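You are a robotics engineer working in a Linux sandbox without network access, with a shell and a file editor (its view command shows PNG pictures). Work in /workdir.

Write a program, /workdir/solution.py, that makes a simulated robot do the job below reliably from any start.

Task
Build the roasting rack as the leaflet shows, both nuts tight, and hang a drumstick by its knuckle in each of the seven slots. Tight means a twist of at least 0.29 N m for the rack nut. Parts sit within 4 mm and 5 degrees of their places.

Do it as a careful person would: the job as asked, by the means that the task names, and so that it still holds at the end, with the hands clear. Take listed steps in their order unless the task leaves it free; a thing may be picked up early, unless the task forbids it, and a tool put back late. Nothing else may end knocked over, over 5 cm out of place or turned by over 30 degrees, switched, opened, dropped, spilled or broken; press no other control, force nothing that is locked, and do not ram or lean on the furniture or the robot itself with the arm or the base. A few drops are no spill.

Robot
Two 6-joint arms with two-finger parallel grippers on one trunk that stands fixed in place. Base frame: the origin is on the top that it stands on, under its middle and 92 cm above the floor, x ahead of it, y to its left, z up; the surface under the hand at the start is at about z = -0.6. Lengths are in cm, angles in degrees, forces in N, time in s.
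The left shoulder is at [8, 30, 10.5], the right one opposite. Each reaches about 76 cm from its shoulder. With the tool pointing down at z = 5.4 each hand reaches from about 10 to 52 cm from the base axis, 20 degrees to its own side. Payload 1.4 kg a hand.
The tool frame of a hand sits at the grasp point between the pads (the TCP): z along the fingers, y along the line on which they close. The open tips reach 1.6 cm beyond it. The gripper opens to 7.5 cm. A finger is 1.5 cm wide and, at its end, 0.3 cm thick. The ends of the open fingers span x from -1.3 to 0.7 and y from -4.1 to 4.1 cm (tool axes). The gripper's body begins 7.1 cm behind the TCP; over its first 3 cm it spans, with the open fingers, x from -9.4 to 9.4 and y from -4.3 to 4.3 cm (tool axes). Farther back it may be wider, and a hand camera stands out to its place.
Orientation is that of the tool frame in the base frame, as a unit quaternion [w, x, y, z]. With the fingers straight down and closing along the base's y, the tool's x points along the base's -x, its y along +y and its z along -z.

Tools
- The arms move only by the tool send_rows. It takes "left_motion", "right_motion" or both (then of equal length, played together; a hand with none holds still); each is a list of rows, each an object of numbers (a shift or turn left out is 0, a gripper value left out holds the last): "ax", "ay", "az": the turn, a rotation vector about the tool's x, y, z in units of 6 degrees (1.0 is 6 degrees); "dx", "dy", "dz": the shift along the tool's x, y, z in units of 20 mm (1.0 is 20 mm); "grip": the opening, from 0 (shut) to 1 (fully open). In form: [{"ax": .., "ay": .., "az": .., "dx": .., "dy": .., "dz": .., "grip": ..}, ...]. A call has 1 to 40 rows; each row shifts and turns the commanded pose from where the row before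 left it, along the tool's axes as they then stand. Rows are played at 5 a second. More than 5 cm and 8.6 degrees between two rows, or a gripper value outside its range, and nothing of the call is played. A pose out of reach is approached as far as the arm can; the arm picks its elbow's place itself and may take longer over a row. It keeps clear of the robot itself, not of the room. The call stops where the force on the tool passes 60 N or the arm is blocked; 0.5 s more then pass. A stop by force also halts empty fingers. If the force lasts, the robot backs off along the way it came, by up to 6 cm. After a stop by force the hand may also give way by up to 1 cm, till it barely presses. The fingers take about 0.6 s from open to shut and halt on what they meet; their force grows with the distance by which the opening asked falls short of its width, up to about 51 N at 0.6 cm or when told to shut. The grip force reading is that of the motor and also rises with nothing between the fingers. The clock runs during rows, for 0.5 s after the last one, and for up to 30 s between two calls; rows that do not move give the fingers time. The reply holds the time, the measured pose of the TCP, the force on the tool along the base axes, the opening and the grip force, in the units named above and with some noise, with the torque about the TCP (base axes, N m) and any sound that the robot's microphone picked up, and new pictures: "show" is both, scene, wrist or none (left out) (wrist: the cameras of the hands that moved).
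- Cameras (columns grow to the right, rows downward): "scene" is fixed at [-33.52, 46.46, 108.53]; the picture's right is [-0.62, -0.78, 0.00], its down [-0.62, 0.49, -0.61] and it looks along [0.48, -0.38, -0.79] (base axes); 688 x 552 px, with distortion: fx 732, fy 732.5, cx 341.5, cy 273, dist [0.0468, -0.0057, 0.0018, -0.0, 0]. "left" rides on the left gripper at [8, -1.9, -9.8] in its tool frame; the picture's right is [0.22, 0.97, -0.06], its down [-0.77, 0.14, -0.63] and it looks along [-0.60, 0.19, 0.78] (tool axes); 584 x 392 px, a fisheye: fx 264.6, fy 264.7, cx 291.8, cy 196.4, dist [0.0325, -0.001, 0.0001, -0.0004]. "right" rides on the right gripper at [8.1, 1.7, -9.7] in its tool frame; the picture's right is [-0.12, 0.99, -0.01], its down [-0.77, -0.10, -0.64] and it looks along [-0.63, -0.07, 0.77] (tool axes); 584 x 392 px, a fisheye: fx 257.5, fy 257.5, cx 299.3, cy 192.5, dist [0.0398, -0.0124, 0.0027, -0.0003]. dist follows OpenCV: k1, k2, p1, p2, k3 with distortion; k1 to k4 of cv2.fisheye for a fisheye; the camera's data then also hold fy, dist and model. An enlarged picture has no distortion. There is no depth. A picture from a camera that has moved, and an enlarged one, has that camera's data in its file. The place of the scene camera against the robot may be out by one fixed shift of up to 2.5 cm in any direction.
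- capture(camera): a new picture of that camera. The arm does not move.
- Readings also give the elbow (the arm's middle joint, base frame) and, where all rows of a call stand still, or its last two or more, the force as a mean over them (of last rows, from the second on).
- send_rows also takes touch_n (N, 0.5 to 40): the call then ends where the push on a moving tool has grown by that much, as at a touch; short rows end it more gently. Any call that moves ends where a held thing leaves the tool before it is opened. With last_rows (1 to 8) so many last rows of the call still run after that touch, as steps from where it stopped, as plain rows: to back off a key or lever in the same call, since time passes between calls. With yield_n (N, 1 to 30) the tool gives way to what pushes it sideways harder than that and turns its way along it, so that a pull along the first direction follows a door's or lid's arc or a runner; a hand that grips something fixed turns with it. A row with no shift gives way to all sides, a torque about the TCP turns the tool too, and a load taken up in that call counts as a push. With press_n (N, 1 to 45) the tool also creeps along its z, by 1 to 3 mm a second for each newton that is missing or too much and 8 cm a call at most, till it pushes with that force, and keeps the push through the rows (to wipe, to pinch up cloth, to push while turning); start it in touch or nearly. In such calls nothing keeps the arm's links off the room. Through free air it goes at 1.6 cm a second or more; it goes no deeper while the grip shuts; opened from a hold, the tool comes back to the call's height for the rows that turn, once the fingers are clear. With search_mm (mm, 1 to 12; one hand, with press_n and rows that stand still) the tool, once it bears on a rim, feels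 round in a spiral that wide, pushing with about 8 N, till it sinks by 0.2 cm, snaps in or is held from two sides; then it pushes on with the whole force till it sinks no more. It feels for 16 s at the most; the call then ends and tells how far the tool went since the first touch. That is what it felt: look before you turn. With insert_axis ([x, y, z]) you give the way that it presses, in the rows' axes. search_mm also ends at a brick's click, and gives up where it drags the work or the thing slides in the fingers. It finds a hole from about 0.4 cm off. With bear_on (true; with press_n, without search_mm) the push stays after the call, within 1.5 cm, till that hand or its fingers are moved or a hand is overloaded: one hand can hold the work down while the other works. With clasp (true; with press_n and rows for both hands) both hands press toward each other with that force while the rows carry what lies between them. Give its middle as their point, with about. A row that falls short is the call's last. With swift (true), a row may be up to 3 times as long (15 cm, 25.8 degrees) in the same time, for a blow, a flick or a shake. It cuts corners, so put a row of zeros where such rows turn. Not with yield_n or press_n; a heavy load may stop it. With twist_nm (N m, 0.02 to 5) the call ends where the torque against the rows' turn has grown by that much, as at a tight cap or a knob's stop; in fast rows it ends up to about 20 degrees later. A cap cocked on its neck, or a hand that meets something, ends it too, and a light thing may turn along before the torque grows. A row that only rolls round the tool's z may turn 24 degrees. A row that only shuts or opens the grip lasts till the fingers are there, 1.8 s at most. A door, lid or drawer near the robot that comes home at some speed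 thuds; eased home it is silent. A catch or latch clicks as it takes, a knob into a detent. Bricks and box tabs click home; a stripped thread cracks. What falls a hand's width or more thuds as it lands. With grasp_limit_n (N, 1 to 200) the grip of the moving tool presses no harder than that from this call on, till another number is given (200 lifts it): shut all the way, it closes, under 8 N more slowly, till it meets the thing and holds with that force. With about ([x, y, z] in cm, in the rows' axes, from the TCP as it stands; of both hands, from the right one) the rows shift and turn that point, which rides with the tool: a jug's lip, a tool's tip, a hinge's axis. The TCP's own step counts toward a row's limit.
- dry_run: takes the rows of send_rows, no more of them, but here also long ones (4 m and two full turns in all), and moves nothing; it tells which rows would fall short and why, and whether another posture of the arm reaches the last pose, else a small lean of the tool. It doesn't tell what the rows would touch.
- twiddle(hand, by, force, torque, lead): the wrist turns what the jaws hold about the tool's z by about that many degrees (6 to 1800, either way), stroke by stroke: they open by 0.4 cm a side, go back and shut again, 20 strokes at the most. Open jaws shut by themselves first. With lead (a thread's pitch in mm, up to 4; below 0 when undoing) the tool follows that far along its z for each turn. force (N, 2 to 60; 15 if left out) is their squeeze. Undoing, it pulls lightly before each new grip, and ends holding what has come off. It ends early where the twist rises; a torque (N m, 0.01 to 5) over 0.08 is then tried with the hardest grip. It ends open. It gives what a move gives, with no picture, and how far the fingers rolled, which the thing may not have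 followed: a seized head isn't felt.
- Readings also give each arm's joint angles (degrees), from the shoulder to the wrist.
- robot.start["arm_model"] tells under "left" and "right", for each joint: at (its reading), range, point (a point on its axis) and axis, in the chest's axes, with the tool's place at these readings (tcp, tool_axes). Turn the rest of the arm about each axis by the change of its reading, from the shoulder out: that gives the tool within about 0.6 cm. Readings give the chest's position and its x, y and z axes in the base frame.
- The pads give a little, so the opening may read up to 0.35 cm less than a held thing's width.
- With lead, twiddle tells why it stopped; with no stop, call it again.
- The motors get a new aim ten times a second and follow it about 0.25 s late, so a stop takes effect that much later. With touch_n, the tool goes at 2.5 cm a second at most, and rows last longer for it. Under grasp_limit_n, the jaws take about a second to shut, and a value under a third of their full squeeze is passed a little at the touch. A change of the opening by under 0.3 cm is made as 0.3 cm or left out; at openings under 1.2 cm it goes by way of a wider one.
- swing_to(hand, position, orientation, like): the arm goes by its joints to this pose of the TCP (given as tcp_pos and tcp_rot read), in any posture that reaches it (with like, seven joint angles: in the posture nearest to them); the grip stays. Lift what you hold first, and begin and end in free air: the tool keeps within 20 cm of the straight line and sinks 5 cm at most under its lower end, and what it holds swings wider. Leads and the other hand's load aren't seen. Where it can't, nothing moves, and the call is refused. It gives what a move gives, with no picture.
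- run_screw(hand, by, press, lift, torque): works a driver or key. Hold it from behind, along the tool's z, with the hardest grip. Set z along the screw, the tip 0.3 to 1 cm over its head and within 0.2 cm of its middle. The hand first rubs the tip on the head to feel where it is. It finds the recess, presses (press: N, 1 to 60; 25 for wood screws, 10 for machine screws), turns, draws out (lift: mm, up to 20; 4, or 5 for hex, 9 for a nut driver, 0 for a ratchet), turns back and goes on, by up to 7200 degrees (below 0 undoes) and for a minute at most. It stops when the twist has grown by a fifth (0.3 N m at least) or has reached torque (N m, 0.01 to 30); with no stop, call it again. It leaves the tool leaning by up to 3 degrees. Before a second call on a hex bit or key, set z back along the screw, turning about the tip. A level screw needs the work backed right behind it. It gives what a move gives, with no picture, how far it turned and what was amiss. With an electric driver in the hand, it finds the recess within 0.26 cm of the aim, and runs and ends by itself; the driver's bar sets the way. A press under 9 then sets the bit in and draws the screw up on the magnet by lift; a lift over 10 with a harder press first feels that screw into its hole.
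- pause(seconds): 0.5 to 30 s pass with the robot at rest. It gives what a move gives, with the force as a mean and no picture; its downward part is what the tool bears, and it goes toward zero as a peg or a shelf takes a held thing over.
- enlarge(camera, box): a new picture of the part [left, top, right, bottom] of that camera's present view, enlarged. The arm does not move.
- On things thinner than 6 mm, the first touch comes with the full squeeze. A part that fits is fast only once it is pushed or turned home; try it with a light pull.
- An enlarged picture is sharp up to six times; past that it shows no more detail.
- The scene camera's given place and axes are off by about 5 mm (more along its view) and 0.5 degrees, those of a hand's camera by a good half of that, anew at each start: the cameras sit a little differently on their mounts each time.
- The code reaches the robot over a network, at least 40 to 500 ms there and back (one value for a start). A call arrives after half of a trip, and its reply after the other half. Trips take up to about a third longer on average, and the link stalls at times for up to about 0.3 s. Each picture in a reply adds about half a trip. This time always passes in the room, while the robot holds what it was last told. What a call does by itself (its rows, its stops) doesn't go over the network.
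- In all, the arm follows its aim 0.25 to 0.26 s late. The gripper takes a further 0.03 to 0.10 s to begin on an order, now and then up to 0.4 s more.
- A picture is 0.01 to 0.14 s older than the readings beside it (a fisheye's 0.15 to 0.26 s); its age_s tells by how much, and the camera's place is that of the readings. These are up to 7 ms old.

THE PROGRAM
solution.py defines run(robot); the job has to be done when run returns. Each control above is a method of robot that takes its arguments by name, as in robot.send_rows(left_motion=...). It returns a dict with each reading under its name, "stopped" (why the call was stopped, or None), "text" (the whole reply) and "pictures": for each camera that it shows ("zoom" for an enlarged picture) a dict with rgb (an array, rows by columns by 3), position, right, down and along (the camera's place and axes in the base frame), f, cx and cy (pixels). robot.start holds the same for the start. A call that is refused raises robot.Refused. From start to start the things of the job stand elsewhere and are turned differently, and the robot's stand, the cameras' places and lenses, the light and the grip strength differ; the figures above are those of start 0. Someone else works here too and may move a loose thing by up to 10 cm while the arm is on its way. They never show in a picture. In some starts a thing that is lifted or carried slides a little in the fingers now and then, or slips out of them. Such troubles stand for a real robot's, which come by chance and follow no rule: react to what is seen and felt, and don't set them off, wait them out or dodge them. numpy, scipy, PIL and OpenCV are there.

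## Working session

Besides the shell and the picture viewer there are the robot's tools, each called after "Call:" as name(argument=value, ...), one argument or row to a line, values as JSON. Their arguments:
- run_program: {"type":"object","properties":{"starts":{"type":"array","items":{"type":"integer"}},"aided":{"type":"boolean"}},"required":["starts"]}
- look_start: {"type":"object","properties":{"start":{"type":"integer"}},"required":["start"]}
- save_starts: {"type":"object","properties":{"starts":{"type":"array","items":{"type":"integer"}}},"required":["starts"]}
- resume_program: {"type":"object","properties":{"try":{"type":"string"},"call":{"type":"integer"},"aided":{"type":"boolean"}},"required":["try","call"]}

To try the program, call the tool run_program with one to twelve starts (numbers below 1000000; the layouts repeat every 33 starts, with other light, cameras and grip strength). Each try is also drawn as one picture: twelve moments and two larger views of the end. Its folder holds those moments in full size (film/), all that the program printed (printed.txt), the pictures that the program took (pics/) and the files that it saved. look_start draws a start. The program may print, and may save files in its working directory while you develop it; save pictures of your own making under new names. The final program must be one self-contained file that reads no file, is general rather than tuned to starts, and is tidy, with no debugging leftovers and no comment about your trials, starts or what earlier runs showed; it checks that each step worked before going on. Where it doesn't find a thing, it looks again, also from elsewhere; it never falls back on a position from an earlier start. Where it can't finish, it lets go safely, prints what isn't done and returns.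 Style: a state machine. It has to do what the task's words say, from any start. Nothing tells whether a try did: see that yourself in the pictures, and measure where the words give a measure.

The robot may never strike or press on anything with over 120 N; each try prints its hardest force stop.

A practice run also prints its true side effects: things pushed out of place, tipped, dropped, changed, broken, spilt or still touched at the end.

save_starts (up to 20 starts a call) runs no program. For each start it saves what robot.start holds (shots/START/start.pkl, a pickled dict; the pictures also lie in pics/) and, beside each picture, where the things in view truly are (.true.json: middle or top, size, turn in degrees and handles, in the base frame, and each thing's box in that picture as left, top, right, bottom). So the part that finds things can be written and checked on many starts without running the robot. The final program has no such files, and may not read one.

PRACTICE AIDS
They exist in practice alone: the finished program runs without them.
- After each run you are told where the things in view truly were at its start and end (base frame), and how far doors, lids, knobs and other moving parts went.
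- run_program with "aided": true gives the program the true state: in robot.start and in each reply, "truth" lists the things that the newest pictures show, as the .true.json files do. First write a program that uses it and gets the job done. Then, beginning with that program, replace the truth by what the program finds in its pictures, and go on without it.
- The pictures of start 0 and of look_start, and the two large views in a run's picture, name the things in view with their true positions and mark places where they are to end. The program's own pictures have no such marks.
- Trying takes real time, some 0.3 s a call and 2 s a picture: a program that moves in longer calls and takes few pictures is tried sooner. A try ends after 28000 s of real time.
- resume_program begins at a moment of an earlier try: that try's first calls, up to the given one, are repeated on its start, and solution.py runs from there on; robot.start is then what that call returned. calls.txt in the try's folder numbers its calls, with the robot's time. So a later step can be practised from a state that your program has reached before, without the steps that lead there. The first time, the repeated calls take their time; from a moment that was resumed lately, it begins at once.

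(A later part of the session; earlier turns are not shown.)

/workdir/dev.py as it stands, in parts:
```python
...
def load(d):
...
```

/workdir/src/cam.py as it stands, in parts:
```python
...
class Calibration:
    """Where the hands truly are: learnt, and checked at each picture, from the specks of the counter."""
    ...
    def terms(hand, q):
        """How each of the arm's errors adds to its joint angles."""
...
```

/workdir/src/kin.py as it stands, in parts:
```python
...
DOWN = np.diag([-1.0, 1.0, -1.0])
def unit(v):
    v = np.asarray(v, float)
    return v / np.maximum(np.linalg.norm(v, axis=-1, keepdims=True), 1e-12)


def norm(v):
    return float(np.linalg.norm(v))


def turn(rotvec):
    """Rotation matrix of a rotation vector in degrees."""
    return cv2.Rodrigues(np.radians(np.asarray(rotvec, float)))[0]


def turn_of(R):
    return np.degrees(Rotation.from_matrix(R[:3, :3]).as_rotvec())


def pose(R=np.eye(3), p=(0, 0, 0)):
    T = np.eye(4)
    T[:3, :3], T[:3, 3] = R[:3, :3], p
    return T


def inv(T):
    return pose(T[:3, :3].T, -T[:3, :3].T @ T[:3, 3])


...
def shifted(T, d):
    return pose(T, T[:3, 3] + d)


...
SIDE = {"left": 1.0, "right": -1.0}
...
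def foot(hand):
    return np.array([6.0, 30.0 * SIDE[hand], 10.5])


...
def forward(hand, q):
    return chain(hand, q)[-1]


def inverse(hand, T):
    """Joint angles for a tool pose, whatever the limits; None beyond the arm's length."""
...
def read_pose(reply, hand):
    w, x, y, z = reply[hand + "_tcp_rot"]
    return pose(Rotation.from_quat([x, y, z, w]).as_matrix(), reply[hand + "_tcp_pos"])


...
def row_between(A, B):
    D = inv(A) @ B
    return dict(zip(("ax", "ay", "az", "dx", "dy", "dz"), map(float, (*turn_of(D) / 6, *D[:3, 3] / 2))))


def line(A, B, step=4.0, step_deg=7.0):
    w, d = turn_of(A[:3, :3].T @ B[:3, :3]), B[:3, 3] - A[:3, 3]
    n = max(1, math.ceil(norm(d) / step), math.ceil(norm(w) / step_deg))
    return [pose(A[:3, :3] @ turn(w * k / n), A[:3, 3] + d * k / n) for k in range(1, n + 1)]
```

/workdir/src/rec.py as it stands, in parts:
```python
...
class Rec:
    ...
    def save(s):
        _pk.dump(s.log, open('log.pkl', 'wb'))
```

```bash
cd /workdir && cat src/cam.py && cat src/rec.py src/e3.py && cat dev.py cal.py mont.py
```

```text
# ----------------------------------------------------------------- pictures
def zoom_box(lens, centre, half):
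    """Box of the fisheye picture whose enlargement shows the square of that centre and half width (tangents)."""
    rows, cols = lens["rgb"].shape[:2]
    middle, focal = np.array([lens["cx"], lens["cy"]]), np.array([lens["f"], lens["fy"]])
    angles = np.linspace(0, 1.45, 200)
    radii = angles * (1 + sum(k * angles ** (2 * i + 2) for i, k in enumerate(lens["dist"])))

    def box(p):
        return np.r_[p[:2], np.minimum(p[:2] + p[2:], [cols, rows])]

    def misfit(p):
        b = box(p)
        d = (np.array([(u, v) for u in np.linspace(b[0], b[2], 3) for v in np.linspace(b[1], b[3], 3)]) - middle) / focal
        r = np.linalg.norm(d, axis=1) + 1e-9
        t = d * (np.tan(np.interp(r, radii, angles)) / r)[:, None]
        lo, hi = t.min(0), t.max(0)
        return np.r_[(lo + hi) / 2 - centre, (hi - lo).max() / 2 - half, 0.03 * ((hi - lo) / 2 - half)]

    guess = middle + focal * unit(centre) * np.interp(math.atan(norm(centre)), angles, radii)
    guess = np.clip(guess, 30, [cols - 30, rows - 30])
    fit = optimize.least_squares(misfit, np.r_[guess - 25, 50, 50], max_nfev=30,
                                 bounds=([0, 0, 20, 20], [cols - 20, rows - 20, cols, rows]))
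    return [int(round(v)) for v in box(fit.x)]


def camera_pose(picture):
    axes = np.c_[picture["right"], picture["down"], picture["along"]]
    return pose(Rotation.from_matrix(axes).as_matrix(), picture["position"])


def blur(image, sigma):
    return cv2.GaussianBlur(image, (0, 0), sigma)


def sample(image, uv):
    """Bilinear values of an image at pixel places of any shape."""
    flat = np.asarray(uv, np.float32).reshape(-1, 2)
    padded = np.zeros((math.ceil(len(flat) / 512 + 1e-6) * 512, 2), np.float32)
    padded[:len(flat)] = flat
    out = cv2.remap(image, padded.reshape(-1, 512, 2), None, cv2.INTER_LINEAR, borderMode=cv2.BORDER_REPLICATE)
    return out.reshape(len(padded), -1)[:len(flat)].reshape(np.shape(uv)[:-1] + image.shape[2:])


def grid(lo, hi, step, z):
    """Points of a level raster, indexed [y, x]."""
    x, y = np.meshgrid(np.arange(lo[0], hi[0], step), np.arange(lo[1], hi[1], step))
    return np.stack([x, y, np.full_like(x, z)], -1)


class View:
    """An enlarged picture of a hand camera, with the arm's angles and the camera's pose."""

    def __init__(self, picture, hand, q, opening):
        self.rgb, self.hand, self.q, self.opening = np.ascontiguousarray(picture["rgb"], np.uint8), hand, q, opening
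        self.f, self.centre = picture["f"], np.array([picture["cx"], picture["cy"]])
        self.T = self.tool = None

    @property
    def eye(self):
        return self.T[:3, 3]

    def tones(self):
        return np.log(self.rgb.astype(np.float32) + 12)

    def project(self, points):
        c = apply(inv(self.T), points)
        return c[..., :2] / np.maximum(c[..., 2:], 1e-2) * self.f + self.centre

    def inside(self, uv, border=2):
        return ((uv > border) & (uv < np.array(self.rgb.shape[1::-1]) - 1 - border)).all(-1)

    def rays(self, uv):
        t = (np.asarray(uv, float) - self.centre) / self.f
        return np.concatenate([t, np.ones_like(t[..., :1])], -1) @ self.T[:3, :3].T

    def on_level(self, uv, z):
        r = self.rays(uv)
        return self.eye + r * (z - self.eye[2]) / r[..., 2:]


# -------------------------------------------------------------- calibration
LINK_MASSES = ((1, 1.47, (0, 0, 13.2)), (2, 0.98, (12.2, 0, 5.4)), (3, 0.47, (0, 0, -5.8)),
               (4, 0.4, (0, 0, -3.6)), (5, 0.7, (0, 0, -7)))
JOINT_AXES = (2, 1, 1, 1, 0, 2)
# An arm's errors: six joint offsets, four sags under weight, two plays, the camera's turn and shift on its mount.
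ERROR_MEAN = np.r_[np.zeros(6), 0.05, 0.06, 0.22, 0.45, 0.23, 0.1, np.zeros(6)]
ERROR_SPREAD = np.r_[1.5, 0.7, 1.0, 2, 2, 3, 0.02, 0.03, 0.1, 0.3, 0.08, 0.08, 0.3, 0.3, 0.3, 0.4, 0.3, 0.4]
PLAY_SPREAD = np.array([0.2, 0.06, 0.08, 0.15, 0.15, 0.15])
N_ERRORS = len(ERROR_MEAN)


def speckles(view, level):
    """The counter's dark specks in a view: pixel places, and the pattern around each as seen from above."""
    reach = min(2.1 * (view.eye[2] - level), 58.0)
    coarse = grid(view.eye - reach, view.eye + reach, 1.0, level)
    coarse = coarse[view.inside(view.project(coarse)) & (np.linalg.norm(coarse - view.eye, axis=-1) < reach)]
    if len(coarse) < 30:
        return np.zeros((0, 2)), np.zeros((0, 81), np.float32)
    points = grid(coarse.min(0) - 1, coarse.max(0) + 1, 0.1, level)
    uv = view.project(points)
    grey = sample(blur(view.tones().mean(-1), 0.6), uv)
    busy = cv2.morphologyEx(blur(grey, 2.5), cv2.MORPH_GRADIENT, np.ones((9, 9))) > 0.22
    plain = view.inside(uv) & (np.linalg.norm(points - view.eye, axis=-1) < reach) & ~busy
    plain = cv2.erode(plain.astype(np.uint8), np.ones((7, 7)), borderValue=0) > 0
    depth = blur(grey, 3.0) - blur(grey, 1.1)
    r, c = np.nonzero(plain & (depth == cv2.dilate(depth, np.ones((5, 5)))) & (depth > 0.014))
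    best = np.argsort(-depth[r, c])[:1500]
    r, c = r[best], c[best]
    at = np.stack([c, r], -1).astype(float)
    for k, (before, after) in enumerate(((depth[r, c - 1], depth[r, c + 1]), (depth[r - 1, c], depth[r + 1, c]))):
        at[:, k] += 0.5 * (before - after) / np.minimum(before + after - 2 * depth[r, c], -1e-9)
    pattern = np.tanh(sample(depth, at[:, None] + grid((-8, -8), (9, 9), 2, 0)[..., :2].reshape(-1, 2)) / 0.03)
    pattern[:, 40] = 0
    return view.project(points[0, 0] + np.c_[at, np.zeros(len(at))] * 0.1), unit(pattern).astype(np.float32)


def pair_up(places, patterns, other_places, other_patterns, within):
    """Indices of the specks that two sets share."""
    if min(len(places), len(other_places)) < 12:
        return [], []
    near = spatial.cKDTree(places).sparse_distance_matrix(spatial.cKDTree(other_places), within, output_type="ndarray")
    likeness = np.zeros((len(places), len(other_places)), np.float32)
    likeness[near["i"], near["j"]] = (patterns @ other_patterns.T)[near["i"], near["j"]]
    j = likeness.argmax(1)
    i = np.nonzero((likeness.max(1) > 0.68) & (likeness.argmax(0)[j] == np.arange(len(j))))[0]
    if len(i) < 12:
        return [], []
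    H, good = cv2.findHomography(places[i, :2], other_places[j[i], :2], cv2.RANSAC, 0.1, maxIters=4000)
    if H is None or good.sum() < 12:
        return [], []
    i = i[good[:, 0] > 0]
    return i, j[i]


class Calibration:
    """Where the hands truly are: learnt, and checked at each picture, from the specks of the counter."""

    def __init__(self, start):
        self.mount = {h: inv(read_pose(start, h)) @ camera_pose(start["pictures"][h]) for h in SIDE}
        self.errors = {h: ERROR_MEAN.copy() for h in SIDE}
        self.doubt = {h: np.diag(ERROR_SPREAD ** 2) for h in SIDE}
        self.level = -0.5
        self.marks = None

    @staticmethod
    def terms(hand, q):
        """How each of the arm's errors adds to its joint angles."""
        frames = chain(hand, q)
        weights = [(k, apply(frames[k], c), 0.0981 * m) for k, m, c in LINK_MASSES]
        M = np.zeros((6, N_ERRORS))
        M[:, :6] = np.eye(6)
        for j in range(1, 5):
            axis, at = frames[j][:3, JOINT_AXES[j]], frames[j][:3, 3]
            M[j, 5 + j] = sum(w * (axis[1] * (c[0] - at[0]) - axis[0] * (c[1] - at[1])) for k, c, w in weights if k >= j)
        M[3, 10], M[4, 11] = math.tanh(M[3, 8] / 0.1), math.tanh(M[4, 9] / 0.1)
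        return M

    def offset(self, hand, q):
        return self.terms(hand, q) @ self.errors[hand]

    def camera(self, hand):
        """The camera's true pose in the tool frame."""
        e, mount = self.errors[hand], self.mount[hand]
        return pose(turn(e[12:15]) @ mount[:3, :3], mount[:3, 3] + e[15:])

    def view(self, picture, hand, opening):
        view = View(picture, hand, inverse(hand, camera_pose(picture) @ inv(self.mount[hand])), opening)
        self.place(view, np.zeros(6))
        return view

    def place(self, view, play):
        """Set a view's pose; gives how its turn and place change with the errors and the play."""
        terms = self.terms(view.hand, view.q)
        frames = chain(view.hand, view.q + terms @ self.errors[view.hand] + play)
        view.tool, view.T = frames[-1], frames[-1] @ self.camera(view.hand)
        axes = np.radians([f[:3, a] for f, a in zip(frames, JOINT_AXES)])
        joints = np.c_[axes, np.cross(axes, [view.eye - f[:3, 3] for f in frames[:6]])].T
        J = np.c_[joints @ terms, joints]
        J[:3, 12:15], J[3:, 15:18] = np.radians(view.tool[:3, :3]), view.tool[:3, :3]
        return J

    def landing(self, view, uv):
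        """Where pixels fall on the counter, and how that changes with the camera's turn and place."""
        points = view.on_level(uv, self.level)
        v = points - view.eye
        slide = np.zeros((len(v), 2, 3))
        slide[:, 0, 0] = slide[:, 1, 1] = 1
        slide[:, :, 2] = -v[:, :2] / v[:, 2:]
        return points, np.concatenate([np.cross(v[:, None], slide), slide], -1)

    def learn(self, views):
        """Fit both arms and the counter's level to overlapping views; gives the views that are tied in."""
        plays = np.zeros((len(views), 6))
        for within, tolerances in ((7.0, (5, 2, 0.5, 0.2, 0.1, 0.05)), (0.6, (0.1, 0.05, 0.04))):
            found = [speckles(v, self.level) for v in views]
            places = [v.on_level(uv, self.level) for v, (uv, _) in zip(views, found)]
            pairs = [(a, b, *pair_up(places[a], found[a][1], places[b], found[b][1], within))
                     for a in range(len(views)) for b in range(a)]
            pairs = [p for p in pairs if len(p[2])]
            for tolerance in tolerances:
                self.adjust(views, plays, found, pairs, tolerance)
        places = [v.on_level(uv, self.level) for v, (uv, _) in zip(views, found)]
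        sums, counts = [p.copy() for p in places], [np.ones(len(p)) for p in places]
        for a, b, i, j in pairs:
            good = np.linalg.norm(places[a][i] - places[b][j], axis=1) < 0.08
            for one, k, other, m in ((a, i[good], b, j[good]), (b, j[good], a, i[good])):
                sums[one][k] += places[other][m]
                counts[one][k] += 1
        count = np.concatenate(counts)
        marks, patterns = np.concatenate(sums) / count[:, None], np.concatenate([f[1] for f in found])
        shared = np.nonzero(count > 1)[0]
        shared = shared[np.unique(np.round(marks[shared] / 0.15), axis=0, return_index=True)[1]]
        self.marks = marks[shared], patterns[shared]
        return [v for v, c in zip(views, counts) if (c > 1).sum() > 25]

    def adjust(self, views, plays, found, pairs, tolerance):
        """One Gauss-Newton step over the level, both arms' errors and each view's play."""
        block = {h: 1 + k * N_ERRORS + np.arange(N_ERRORS) for k, h in enumerate(SIDE)}
        first = 1 + 2 * N_ERRORS
        spread = np.r_[1.0, ERROR_SPREAD, ERROR_SPREAD, np.tile(PLAY_SPREAD, len(views))]
        now = np.r_[self.level + 0.5, np.concatenate([self.errors[h] - ERROR_MEAN for h in SIDE]), plays.ravel()]
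        H, g = np.diag(spread ** -2.0), now / spread ** 2
        chains, landings = [], []
        for k, view in enumerate(views):
            J = np.zeros((6, len(now)))
            J[:, np.r_[block[view.hand], first + 6 * k + np.arange(6)]] = self.place(view, plays[k])
            J[5, 0] = -1
            chains.append(J)
            landings.append(self.landing(view, found[k][0]))
        for a, b, i, j in pairs:
            e = (landings[a][0][i] - landings[b][0][j])[:, :2]
            w = 0.08 ** -2 / (1 + (e ** 2).sum(1) / tolerance ** 2) ** 2
            J, C = np.concatenate([landings[a][1][i], -landings[b][1][j]], -1), np.r_[chains[a], chains[b]]
            # A misfit counts relative to the cameras' height, or shrinking the whole scene would lessen it.
            J[:, :, [5, 11]] -= e[:, :, None] / (views[a].eye[2] + views[b].eye[2] - 2 * self.level)
            weighted = (J * w[:, None, None]).reshape(-1, 12).T
            H += C.T @ (weighted @ J.reshape(-1, 12)) @ C
            g += C.T @ (weighted @ e.ravel())
        doubt = np.linalg.inv(H)
        step = -doubt @ g
        self.level += step[0]
        plays += step[first:].reshape(-1, 6)
        for h in SIDE:
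            self.errors[h] += step[block[h]]
            self.doubt[h] = doubt[np.ix_(block[h], block[h])]
        for view, play in zip(views, plays):
            self.place(view, play)

    def locate(self, view):
        """Tie a new view to the known specks and refine its arm's errors; gives the joints' play, or None."""
        uv, patterns = speckles(view, self.level)
        shown = view.inside(view.project(self.marks[0]), -10)
        marks = self.marks[0][shown]
        i, j = pair_up(view.on_level(uv, self.level), patterns, marks, self.marks[1][shown], 1.5)
        if len(i) < 20:
            return None
        before, x = self.errors[view.hand].copy(), np.zeros(N_ERRORS + 6)
        prior = linalg.block_diag(np.linalg.inv(self.doubt[view.hand]), np.diag(PLAY_SPREAD ** -2.0))
        for tolerance in (2, 0.3, 0.1, 0.04, 0.04):
            chained = self.place(view, x[N_ERRORS:])
            points, J = self.landing(view, uv[i])
            e, J = (points - marks[j])[:, :2], J @ chained
            w = 0.04 ** -2 / (1 + (e ** 2).sum(1) / tolerance ** 2) ** 2
            H = prior + np.einsum("n,nai,naj->ij", w, J, J)
            x -= np.linalg.solve(H, prior @ x + np.einsum("n,nai,na->i", w, J, e))
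            self.errors[view.hand] = before + x[:N_ERRORS]
        self.doubt[view.hand] = np.linalg.inv(H)[:N_ERRORS, :N_ERRORS]
        self.place(view, x[N_ERRORS:])
        return x[N_ERRORS:]

import pickle as _pk, time as _tm
np.set_printoptions(precision=2, suppress=True, linewidth=200)
class Rec:
    def __init__(s, robot):
        s.r = robot; s.start = robot.start; s.Refused = robot.Refused; s.log = [('start', {}, s.strip(robot.start))]
    def strip(s, r):
        o = dict(r); o['pictures'] = {c: {k: v for k, v in p.items() if k != 'rgb'} for c, p in (r.get('pictures') or {}).items()}
        return o
    def __getattr__(s, n):
        def f(**k):
            t = _tm.time(); r = getattr(s.r, n)(**k); o = s.strip(r); o['wall'] = _tm.time() - t
            s.log.append((n, k, o)); return r
        return f
    def save(s):
        _pk.dump(s.log, open('log.pkl', 'wb'))

SURVEY=[(3,-8,-22,84,0,0),(22,-12,-22,86,-25,60),(8,-5,-20,86,20,-100),(20,-12,-28,76,0,20),(30,0,-20,86,-25,110),(38,5,-20,86,25,-50),(48,15,-30,76,-10,30),(55,-5,-20,82,-30,-20),(50,12,-20,86,10,-112),(65,12,-18,86,-25,85)]
def run(robot):
    robot = Rec(robot)
    try:
        r=robot.start
        C={h:read_pose(r,h) for h in SIDE}
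        def play(h,L,**k):
            L=[C[h]]+L; rows=[dict(row_between(a,b),**k) for a,b in zip(L,L[1:])]
            for i in range(0,len(rows),40): r=robot.send_rows(**{h+'_motion':rows[i:i+40]})
            if r['stopped']: print(h,len(robot.log),r['stopped'])
            C[h]=L[-1]; robot.log[-1][2]['cmd']=C[h]; return r
        def jpath(h,q1):
            q0=inverse(h,C[h])
            for n in range(1,80):
                L=[forward(h,q0+(q1-q0)*k/n) for k in range(n+1)]
                if all(norm(a[:3,3]-b[:3,3])<4.5 and norm(turn_of(inv(a)@b))<8 for a,b in zip(L,L[1:])): return L[1:]
        def J(h,s):
            a,q2,p,q4,b,c=s; m=-SIDE[h]; return np.array([m*a,q2,180+p-q2-q4,q4,m*b,m*c])
        for h in SIDE:
            T=C[h]; ax=unit(np.cross(Z,T[:3,3]-foot(h)))
            play(h,[pose(turn(-ax*35*k/10)@T[:3,:3],T[:3,3]+Z*(24.5-T[2,3])*k/10) for k in range(1,11)])
            play(h,jpath(h,J(h,SURVEY[0])),grip=0.15)
        for h in ('right','left'):
            lens=r['pictures'][h]
            for s in SURVEY:
                L=jpath(h,J(h,s)); play(h,L+[L[-1]]*3)
                robot.enlarge(camera=h,box=zoom_box(lens,(0,-0.85),1.1))
            play(h,jpath(h,J(h,SURVEY[0])))
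            for g in (1,0.3):
                play(h,[C[h]]*4,grip=g)
                robot.enlarge(camera=h,box=zoom_box(lens,(0,0.1),0.3+0.3*g))
    finally:
        robot.save()
import pickle,glob,json,numpy as np,cv2,os,time
from PIL import Image
from mont import mont
np.set_printoptions(precision=2,suppress=True,linewidth=200)
def load(d):
    L=pickle.load(open(d+'/log.pkl','rb'))
    fs={}
    for f in sorted(glob.glob(d+'/pics/*.png'),key=lambda f:int(os.path.basename(f).split('_')[0])):
        fs.setdefault(os.path.basename(f)[:-4].split('_')[1],[]).append(f)
    for n,k,r in L:
        for c,p in r['pictures'].items():
            if fs.get(c):
                p['file']=fs[c].pop(0); p['rgb']=np.array(Image.open(p['file']).convert('RGB'))
    return L
from dev import *
import sys
exec(open('src/kin.py').read()+open('src/cam.py').read())
for d in sys.argv[1:]:
    L=load(d); cal=Calibration(L[0][2]); V=[];F=[]
    for i,(n,k,r) in enumerate(L):
        if n=='enlarge':
            v=cal.view(r['pictures']['zoom'],k['camera'],L[i-1][2][k['camera']+'_opening']); (V if v.f<350 else F).append(v)
    t=time.time(); W=cal.learn(V); print(d,len(W),len(cal.marks[0]),'level %.2f'%cal.level,'t %.1f'%(time.time()-t))
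    for h in SIDE: print('  ',cal.errors[h])
    if d==sys.argv[1]: print('sd',np.sqrt(np.diag(cal.doubt[h])))
    for v in F: cal.place(v,np.zeros(6))
    pickle.dump((cal.__dict__,[v.__dict__ for v in W],[v.__dict__ for v in F]),open(d+'/cal.pkl','wb'))
    print('   play',np.std([cal.locate(v) for v in W],0))
import sys
from PIL import Image,ImageDraw
def mont(files,out='/tmp/m.png',cols=3,scale=1.0):
    ims=[Image.open(f).convert('RGB') if isinstance(f,str) else Image.fromarray(f) for f in files]
    ims=[i.resize((int(i.width*scale),int(i.height*scale)),Image.LANCZOS) for i in ims]
    w=max(i.width for i in ims);h=max(i.height for i in ims)
    W=Image.new('RGB',(w*min(cols,len(ims)),h*((len(ims)+cols-1)//cols)))
    for k,i in enumerate(ims):
        W.paste(i,(w*(k%cols),h*(k//cols)))
        if isinstance(files[k],str): ImageDraw.Draw(W).text((w*(k%cols)+3,h*(k//cols)+3),files[k].replace('runs/','').replace('/pics',''),fill=(255,255,0))
    W.save(out)
if __name__=='__main__':
    mont(sys.argv[3:],cols=int(sys.argv[1]),scale=float(sys.argv[2]))
```

```bash
cd /workdir && sed -i 's/PLAY_SPREAD = np.array(\[0.2, 0.06, 0.08, 0.15, 0.15, 0.15\])/PLAY_SPREAD = np.array([0.25, 0.08, 0.1, 0.15, 0.3, 0.15])/' src/cam.py && python3 cal.py runs/006_* && ls runs/006_start1/pics | head -60 && python3 mont.py 5 0.6 $(ls runs/006_start1/pics/*zoom.png | head -20)
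```

```text
runs/006_start1 20 3117 level -1.89 t 3.3
   [-1.1   0.1   1.21 -3.33 -0.01 -1.01  0.09  0.07  0.21  0.29  0.22  0.06 -0.16  0.18  0.03 -0.02 -0.09  0.62]
   [-0.99 -0.56  2.34 -1.09 -2.24  4.46  0.08  0.07  0.22  0.32  0.23  0.07 -0.03 -0.31 -0.08 -0.22  0.16  0.33]
sd [0.11 0.14 0.34 0.26 0.1  0.3  0.01 0.03 0.1  0.27 0.08 0.07 0.06 0.07 0.29 0.03 0.06 0.06]
   play [0.12 0.09 0.11 0.07 0.34 0.09]
runs/006_start10 20 3771 level -0.79 t 3.2
   [-0.76 -0.52  1.21 -1.48  2.49 -0.45  0.07  0.07  0.22  0.34  0.23  0.07  0.17  0.12  0.04  0.5  -0.18 -0.2 ]
   [ 0.18 -0.38  1.06 -1.07 -1.16  1.88  0.07  0.06  0.22  0.34  0.23  0.07  0.08  0.01 -0.12  0.48  0.5  -0.37]
   play [0.13 0.05 0.07 0.03 0.23 0.07]
runs/006_start14 20 3105 level -1.26 t 3.2
   [ 0.94 -0.08  0.61 -0.92 -0.6  -0.68  0.07  0.06  0.22  0.33  0.23  0.07 -0.08  0.2   0.12  0.56 -0.54 -0.47]
   [ 0.97  0.01  0.27 -2.5  -1.41  1.    0.06  0.06  0.22  0.28  0.23  0.05  0.25 -0.2  -0.08  0.34  0.36 -0.86]
   play [0.13 0.08 0.11 0.09 0.34 0.09]
runs/006_start21 20 3242 level -0.38 t 3.4
   [-0.31 -0.38 -0.73  1.42 -0.01 -0.22  0.05  0.06  0.22  0.42  0.23  0.09  0.36 -0.26  0.02  0.16 -0.09 -0.17]
   [-0.04 -0.33 -0.48  2.31 -0.22 -1.93  0.05  0.06  0.23  0.36  0.23  0.08 -0.1  -0.34  0.04  0.02 -0.11  0.04]
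   play [0.14 0.05 0.07 0.05 0.16 0.06]
runs/006_start24 20 3387 level -1.37 t 3.6
   [ 0.6  -0.57  1.05 -1.44  0.56 -1.21  0.07  0.07  0.22  0.36  0.23  0.07 -0.18 -0.02 -0.01 -0.02  0.09 -0.4 ]
   [ 0.57  0.06  0.26 -1.92  0.23  2.55  0.06  0.06  0.21  0.32  0.23  0.06  0.03 -0.32 -0.08 -0.11  0.26 -0.22]
   play [0.11 0.06 0.09 0.05 0.24 0.07]
runs/006_start3 20 2682 level -1.30 t 3.4
   [ 0.19 -0.03  0.78  0.38 -0.43 -1.38  0.07  0.07  0.22  0.26  0.23  0.04  0.15  0.11  0.04 -0.09 -0.14  0.17]
   [-0.16  0.09  0.6   1.38 -0.62  2.12  0.07  0.06  0.22  0.34  0.23  0.07 -0.18 -0.32 -0.1   0.24  0.35 -0.52]
   play [0.13 0.07 0.1  0.08 0.31 0.08]
runs/006_start32 20 3018 level -1.27 t 3.0
   [ 0.82 -0.47  1.2  -2.89 -0.3  -3.5   0.08  0.07  0.22  0.38  0.23  0.08 -0.18  0.14  0.03 -0.07  0.05 -0.21]
   [ 0.85 -0.6   0.99 -4.91 -1.39 -1.15  0.06  0.07  0.22  0.4   0.22  0.09  0.02 -0.14 -0.01  0.03  0.11 -0.  ]
   play [0.11 0.05 0.08 0.04 0.15 0.07]
runs/006_start9 20 1936 level -0.86 t 2.8
   [-0.86 -0.19 -0.48 -3.94  2.05  1.31  0.05  0.06  0.22  0.35  0.22  0.07  0.2   0.07  0.04 -0.2  -0.22  0.1 ]
   [ 0.35 -0.01 -0.28 -3.59 -1.67  1.37  0.05  0.06  0.21  0.28  0.22  0.05  0.14 -0.05 -0.   -0.38 -0.07  0.03]
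   play [0.14 0.05 0.06 0.06 0.33 0.09]
000_left.json
000_left.png
000_right.json
000_right.png
000_scene.json
000_scene.png
007_zoom.json
007_zoom.png
010_zoom.json
010_zoom.png
013_zoom.json
013_zoom.png
015_zoom.json
015_zoom.png
018_zoom.json
018_zoom.png
021_zoom.json
021_zoom.png
023_zoom.json
023_zoom.png
026_zoom.json
026_zoom.png
028_zoom.json
028_zoom.png
031_zoom.json
031_zoom.png
035_zoom.json
035_zoom.png
037_zoom.json
037_zoom.png
039_zoom.json
039_zoom.png
042_zoom.json
042_zoom.png
045_zoom.json
045_zoom.png
047_zoom.json
047_zoom.png
050_zoom.json
050_zoom.png
053_zoom.json
053_zoom.png
055_zoom.json
055_zoom.png
058_zoom.json
058_zoom.png
060_zoom.json
060_zoom.png
063_zoom.json
063_zoom.png
067_zoom.json
067_zoom.png
069_zoom.json
069_zoom.png
```

View /tmp/m.png

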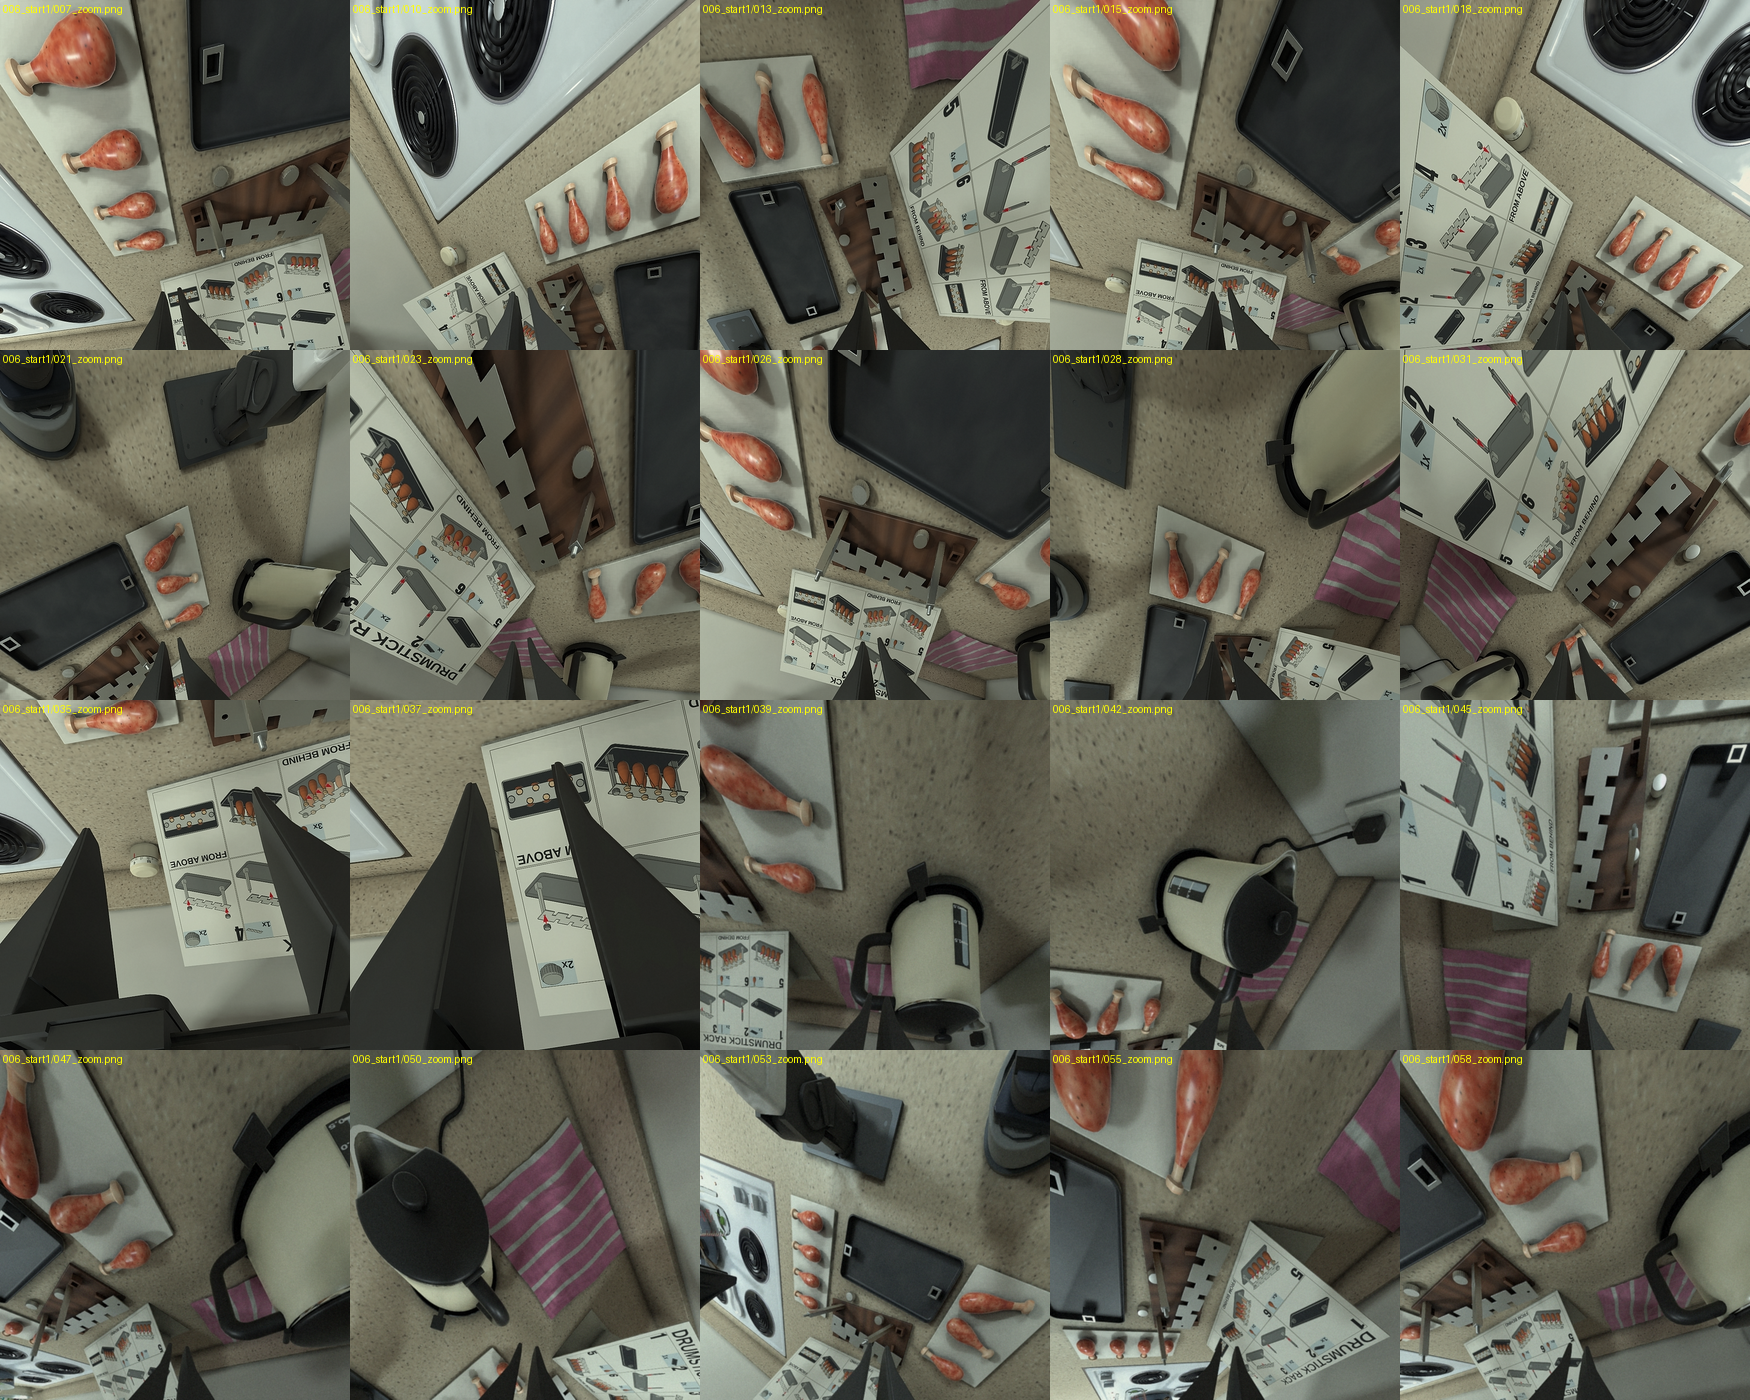

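View /workdir/start0/pics/000_scene.png

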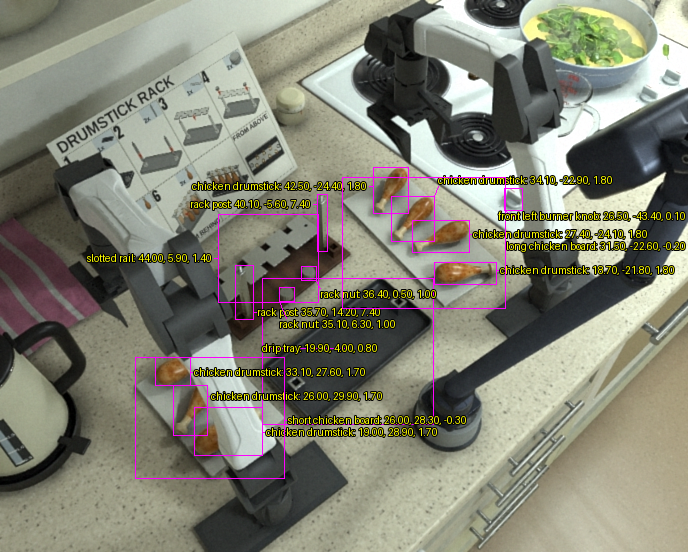

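```bash
cd /workdir && cat plot.py && cat > lag.py <<'E'
from dev import *
from plot import *
exec(open('src/kin.py').read()+open('src/cam.py').read())
for d in ['runs/005_start0','runs/005_start5','runs/005_start28','runs/006_start1','runs/006_start3']:
    L=pickle.load(open(d+'/log.pkl','rb'))
    for h in SIDE:
        C=read_pose(L[0][2],h); D=[];qp=inverse(h,C)
        for n,k,r in L[1:]:
            if n=='send_rows' and h+'_motion' in k:
                for w in k[h+'_motion']:
                    C=C@pose(turn(6*np.array([w.get(a,0) for a in('ax','ay','az')])),2*np.array([w.get(a,0) for a in('dx','dy','dz')]))
                qc=inverse(h,C); q=inverse(h,read_pose(r,h)); D.append((qc-q,q-qp,np.diag(Calibration.terms(h,q)[:,5:11]))); qp=q
        if len(D)<8: continue
        D=np.array(D); print(d,h,len(D))
        for j in range(6):
            s=''
            for sg in (1,-1):
                m=D[:,1,j]*sg>3; s+=' | n%2d mean %.2f sd %.2f'%(m.sum(),D[m,0,j].mean(),D[m,0,j].std())
            print('  J',j+1,s)
E
python3 lag.py; sed -n 1,60p src/e2.py
```

```text
import numpy as np,cv2
def panel(series,title,w=380,h=260,ylim=None):
    im=np.full((h,w,3),255,np.uint8); xs=np.concatenate([s[0] for s in series]);ys=np.concatenate([s[1] for s in series])
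    x0,x1=xs.min(),xs.max()+1e-9;y0,y1=ylim or (ys.min(),ys.max()+1e-9)
    for (x,y),c in zip(series,[(220,0,0),(0,150,0),(0,0,230),(0,0,0),(200,120,0),(150,0,150)]*5):
        for a,b in zip(x,y): cv2.circle(im,(int(10+(a-x0)/(x1-x0)*(w-20)),int(h-10-(b-y0)/(y1-y0)*(h-30))),2,c,-1)
    cv2.putText(im,f'{title} x[{x0:.2f},{x1:.2f}] y[{y0:.2f},{y1:.2f}]',(3,12),0,.42,(0,0,0)); cv2.rectangle(im,(0,0),(w-1,h-1),(0,0,0)); return im
runs/005_start0 right 46
  J 1  | n14 mean 0.21 sd 0.25 | n16 mean -0.16 sd 0.30
  J 2  | n16 mean 0.26 sd 0.43 | n10 mean 0.00 sd 0.24
  J 3  | n15 mean -0.08 sd 0.31 | n13 mean -0.37 sd 0.42
  J 4  | n14 mean 0.36 sd 0.32 | n14 mean 0.02 sd 0.33
  J 5  | n15 mean 0.21 sd 0.29 | n12 mean -0.28 sd 0.34
  J 6  | n18 mean 0.33 sd 0.34 | n12 mean -0.17 sd 0.31
runs/005_start5 right 46
  J 1  | n15 mean 0.21 sd 0.30 | n16 mean -0.07 sd 0.24
  J 2  | n15 mean 0.34 sd 0.45 | n11 mean -0.17 sd 0.25
  J 3  | n15 mean 0.10 sd 0.40 | n12 mean -0.40 sd 0.57
  J 4  | n14 mean 0.23 sd 0.43 | n13 mean -0.16 sd 0.24
  J 5  | n14 mean 0.17 sd 0.29 | n13 mean -0.22 sd 0.23
  J 6  | n18 mean 0.08 sd 0.17 | n12 mean -0.20 sd 0.26
runs/005_start28 right 46
  J 1  | n14 mean 0.33 sd 0.12 | n16 mean -0.01 sd 0.13
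  J 2  | n15 mean 0.34 sd 0.33 | n10 mean -0.08 sd 0.27
  J 3  | n13 mean 0.07 sd 0.36 | n13 mean -0.22 sd 0.34
  J 4  | n14 mean 0.30 sd 0.30 | n16 mean -0.14 sd 0.36
  J 5  | n14 mean 0.09 sd 0.29 | n13 mean -0.36 sd 0.23
  J 6  | n18 mean 0.08 sd 0.24 | n12 mean -0.29 sd 0.21
runs/006_start1 left 15
  J 1  | n 4 mean 0.29 sd 0.15 | n 7 mean -0.19 sd 0.12
  J 2  | n 6 mean 0.37 sd 0.18 | n 4 mean -0.50 sd 0.15
  J 3  | n 3 mean 0.39 sd 0.05 | n 6 mean -0.47 sd 0.29
  J 4  | n 4 mean 0.35 sd 0.28 | n 3 mean -0.32 sd 0.07
  J 5  | n 6 mean 0.48 sd 0.23 | n 4 mean -0.45 sd 0.11
  J 6  | n 5 mean 0.55 sd 0.14 | n 6 mean -0.47 sd 0.08
runs/006_start1 right 15
  J 1  | n 7 mean 0.12 sd 0.11 | n 3 mean -0.29 sd 0.17
  J 2  | n 5 mean 0.56 sd 0.20 | n 6 mean -0.37 sd 0.10
  J 3  | n 4 mean 0.30 sd 0.16 | n 5 mean -0.83 sd 0.24
  J 4  | n 4 mean 0.58 sd 0.19 | n 3 mean -0.41 sd 0.03
  J 5  | n 4 mean 0.35 sd 0.09 | n 6 mean -0.37 sd 0.17
  J 6  | n 5 mean 0.42 sd 0.16 | n 5 mean -0.51 sd 0.19
runs/006_start3 left 15
  J 1  | n 4 mean 0.19 sd 0.19 | n 7 mean -0.37 sd 0.12
  J 2  | n 5 mean 0.28 sd 0.20 | n 6 mean -0.63 sd 0.14
  J 3  | n 4 mean 0.69 sd 0.18 | n 5 mean -0.32 sd 0.36
  J 4  | n 4 mean 0.52 sd 0.08 | n 3 mean -0.69 sd 0.12
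  J 5  | n 6 mean 0.57 sd 0.16 | n 4 mean -0.43 sd 0.10
  J 6  | n 5 mean 0.61 sd 0.17 | n 6 mean -0.41 sd 0.18
runs/006_start3 right 15
  J 1  | n 7 mean 0.33 sd 0.09 | n 3 mean -0.47 sd 0.12
  J 2  | n 5 mean 0.23 sd 0.12 | n 6 mean -0.57 sd 0.11
  J 3  | n 4 mean 0.46 sd 0.13 | n 5 mean -0.09 sd 0.25
  J 4  | n 4 mean 0.31 sd 0.20 | n 3 mean -0.70 sd 0.16
  J 5  | n 4 mean 0.59 sd 0.05 | n 6 mean -0.50 sd 0.11
  J 6  | n 5 mean 0.42 sd 0.22 | n 5 mean -0.20 sd 0.12

def run(robot):
    robot = Rec(robot); out=open('out.txt','w')
    def P(*a): print(*a,file=out,flush=True)
    rng=np.random.default_rng(1)
    try:
        h='right'
        r=robot.start; lens=r['pictures'][h]
        C=read_pose(r,h)
        E=inv(C)@pose(np.c_[lens['right'],lens['down'],lens['along']],lens['position'])
        def play(L,**k):
            nonlocal C
            L=[C]+L; rows=[row_between(a,b) for a,b in zip(L,L[1:])]
            for i in range(0,len(rows),40): r=robot.send_rows(**{h+'_motion':rows[i:i+40]},**k)
            C=L[-1]; robot.log[-1][2]['cmd']=C; return r
        def jpath(q0,q1):
            for n in range(1,80):
                L=[forward(h,q0+(q1-q0)*k/n) for k in range(n+1)]
                if all(norm(a[:3,3]-b[:3,3])<4.5 and norm(turn_of(inv(a)@b))<8 for a,b in zip(L,L[1:])): return L[1:]
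        def ok(T):
            p=T[:3,3]; cam=(T@E)[:3,3]; b=apply(T,[-6,0,-8])
            return 12<p[0]<42 and -45<p[1]<8 and all(x[2]>(7 if x[1]<-22 or x[0]<22 else 19) for x in (p,cam-3*Z,b-3*Z))
        n=0
        while n<45:
            q0=inverse(h,C)
            q=np.array([rng.uniform(0,75),rng.uniform(-15,50),rng.uniform(60,125),0,rng.uniform(-35,35),rng.uniform(-110,110)])
            q[3]=180-q[1]-q[2]+rng.uniform(-45,10)
            if n%3==2: q=q0+rng.normal(0,2,6)
            if q[3]>86 or abs(q[5])>116: continue
            if not ok(forward(h,q)): continue
            L=jpath(q0,q)
            if not all(ok(T) for T in L[1:]): continue
            dith=[]
            if n%2: dith=[forward(h,q+a*np.array([1,1,-1.4,0.8,0.8,1])) for a in (0,0,1.0,1.0,-.8,-.8,.6,.6,-.45,-.45,.3,.3,-.15,0)]
            r=play(L+dith+[L[-1]]*2)
            T=read_pose(r,h)
            P(n,q,'dq',inverse(h,T)-q,T[:3,3]-C[:3,3],r['stopped'])
            cam=T@E; tgt=0.6*cam[:3,3]+0.4*np.array([28,-8,0]); tgt[2]=0
            d=apply(inv(cam),tgt); c=np.clip(d[:2]/max(d[2],1),-0.5,0.5); c[1]=min(c[1],-0.4)
            robot.enlarge(camera=h,box=zoom_box(lens,c,0.85))
            n+=1
    finally:
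        robot.save()
```

```bash
cd /workdir && cat > src/e4.py <<'E'

def run(robot):
    robot = Rec(robot); out=open('out.txt','w')
    def P(*a): print(*a,file=out,flush=True)
    try:
        h='right'; r=robot.start; C=read_pose(r,h); D=[]
        def play(L,grip=None,**k):
            nonlocal C
            L=[C]+L; rows=[dict(row_between(a,b),**({} if grip is None else {'grip':grip})) for a,b in zip(L,L[1:])]
            for i in range(0,len(rows),40): r=robot.send_rows(**{h+'_motion':rows[i:i+40]},**k)
            C=L[-1]; robot.log[-1][2]['cmd']=C; return r
        def jpath(q1):
            q0=inverse(h,C)
            for n in range(1,80):
                L=[forward(h,q0+(q1-q0)*k/n) for k in range(n+1)]
                if all(norm(a[:3,3]-b[:3,3])<4.5 and norm(turn_of(inv(a)@b))<8 for a,b in zip(L,L[1:])): return L[1:]
        def dith():
            q=inverse(h,C); return play([forward(h,q+a*np.array([1,1,-1.4,0.8,0.8,1])) for a in (0,1.0,1.0,-.8,-.8,.6,.6,-.45,-.45,.3,.3,-.15,0,0)])
        def S(t,r): P(t,'dq',inverse(h,read_pose(r,h))-inverse(h,C),'p',read_pose(r,h)[:3,3],'F',r[h+'_wrist_force'],r.get(h+'_mean force'),r[h+'_ft_torque'],r['clock'],r['stopped'])
        T=C; ax=unit(np.cross(Z,T[:3,3]-foot(h)))
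        play([pose(turn(-ax*35*k/10)@T[:3,:3],T[:3,3]+Z*(24.5-T[2,3])*k/10) for k in range(1,11)])
        for T in (pose(turn(Z*40)@turn(-Y*25)@DOWN,(36,-5,20)),pose(turn(Z*50)@DOWN,(21,-7,8))):
            q=inverse(h,T); S('go',play(jpath(q),grip=0.1)); S('dith',dith()); S('dith',dith())
            for a in list(np.arange(1,11))+list(np.arange(9,-11,-1))+list(np.arange(-9,7)):
                qc=q+0.15*a*np.array([1,1,-1,1,1,1]); r=play([forward(h,qc)])
                D.append(np.r_[qc-q,inverse(h,read_pose(r,h))-q,r[h+'_wrist_force'],r[h+'_ft_torque']])
            S('end',r); S('pause',robot.pause(seconds=5))
        np.save('D.npy',D)
        S('go',play([T])); S('dith',dith())
        r=play(line(C,shifted(C,-10*Z),0.5),touch_n=6); C=read_pose(r,h); S('touch',r); P(r['text'])
        S('still',play([C]*3)); S('up',play(line(C,shifted(C,3*Z),1))); S('dith',dith())
        r=play([C]*20,press_n=8); C=read_pose(r,h); S('press',r); P(r['text'])
        S('still',play([C]*3)); S('up',play(line(C,shifted(C,3*Z),1))); S('dith',dith())
        x,y,z,w=Rotation.from_matrix(T[:3,:3]).as_quat()
        r=robot.swing_to(hand=h,position=list(T[:3,3]),orientation=[w,x,y,z]); C=T; S('swing',r); P(r['text']); S('dith',dith())
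        r=robot.twiddle(hand=h,by=360,lead=1); S('twiddle',r); P(r['text']); S('dith',dith())
        C=read_pose(r,h)
        play(line(C,pose(T,(21,-7,3.5)),1))
        for k in range(16): S('step',play([shifted(C,-0.3*Z)]*3))
    finally:
        robot.save()
E
cat src/kin.py src/rec.py src/e4.py > solution.py
```

```text
(no output)
```

Call:
run_program(
  starts=[0],
)

```text
start 0: the program ran to its end; ended at 160 s after 132 calls; force stops 0; side effects: roast tray is still touched; picture: runs/007_start0/film.png
truly, at the start (base frame, cm): drip tray middle [19.9, 4.0, 0.8], turned -86.0 degrees; rack post middle [35.7, 14.2, 7.4], turned 99.0 degrees; rack post middle [40.1, -5.6, 7.4], turned 109.0 degrees; slotted rail middle [44.0, 5.9, 1.4], turned 98.0 degrees; chicken drumstick middle [19.0, 28.9, 1.7], turned -3.0 degrees; chicken drumstick middle [26.0, 29.9, 1.7], turned -157.0 degrees; chicken drumstick middle [33.1, 27.6, 1.7], turned -6.0 degrees; chicken drumstick middle [18.7, -21.8, 1.8], turned -28.0 degrees; chicken drumstick middle [27.4, -24.1, 1.8], turned 166.0 degrees; chicken drumstick middle [34.1, -22.9, 1.8], turned -168.0 degrees; chicken drumstick middle [42.5, -24.4, 1.8], turned -156.0 degrees; rack nut middle [35.1, 6.3, 1.0], turned -66.0 degrees; rack nut middle [36.4, 0.5, 1.0], turned 43.0 degrees; long chicken board middle [31.5, -22.6, -0.2], turned -93.0 degrees; short chicken board middle [26.0, 28.3, -0.3], turned -86.0 degrees; front left burner knob middle [26.5, -43.4, 0.1], turned to 0.0 degrees (shut 0.0, open 180.0)
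truly, at the end (base frame, cm): drip tray middle [19.9, 4.0, 0.8], turned -86.0 degrees; rack post middle [35.7, 14.2, 7.4], turned 99.0 degrees; rack post middle [40.1, -5.6, 7.4], turned 109.0 degrees; slotted rail middle [44.0, 5.9, 1.4], turned 98.0 degrees; chicken drumstick middle [19.0, 28.9, 1.7], turned -3.0 degrees; chicken drumstick middle [26.0, 29.9, 1.7], turned -157.0 degrees; chicken drumstick middle [33.1, 27.6, 1.7], turned -6.0 degrees; chicken drumstick middle [18.7, -21.8, 1.8], turned -28.0 degrees; chicken drumstick middle [27.4, -24.1, 1.8], turned 166.0 degrees; chicken drumstick middle [34.1, -22.9, 1.8], turned -168.0 degrees; chicken drumstick middle [42.5, -24.4, 1.8], turned -156.0 degrees; rack nut middle [35.1, 6.3, 1.0], turned -66.0 degrees; rack nut middle [36.4, 0.5, 1.0], turned 43.0 degrees; short chicken board middle [26.0, 28.3, -0.3], turned -86.0 degrees; long chicken board middle [31.5, -22.6, -0.2], turned -93.0 degrees; top left unit drawer middle [14.5, -14.7, -14.2], slid to 0.0 (shut 0.0, open 47.5)
truly, parts that move: front left burner knob turns from 0 (shut) to 180 (open) degrees: 0 at the start, 0 to 0 on the way, 0 at the end; kettle switch turns from 0 (shut) to 14 (open) degrees: 0 at the start, 0 to 0 on the way, 0 at the end; top left unit drawer slides from 0 (shut) to 475 (open) mm: 0 at the start, 0 to 0 on the way, 0 at the end
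```

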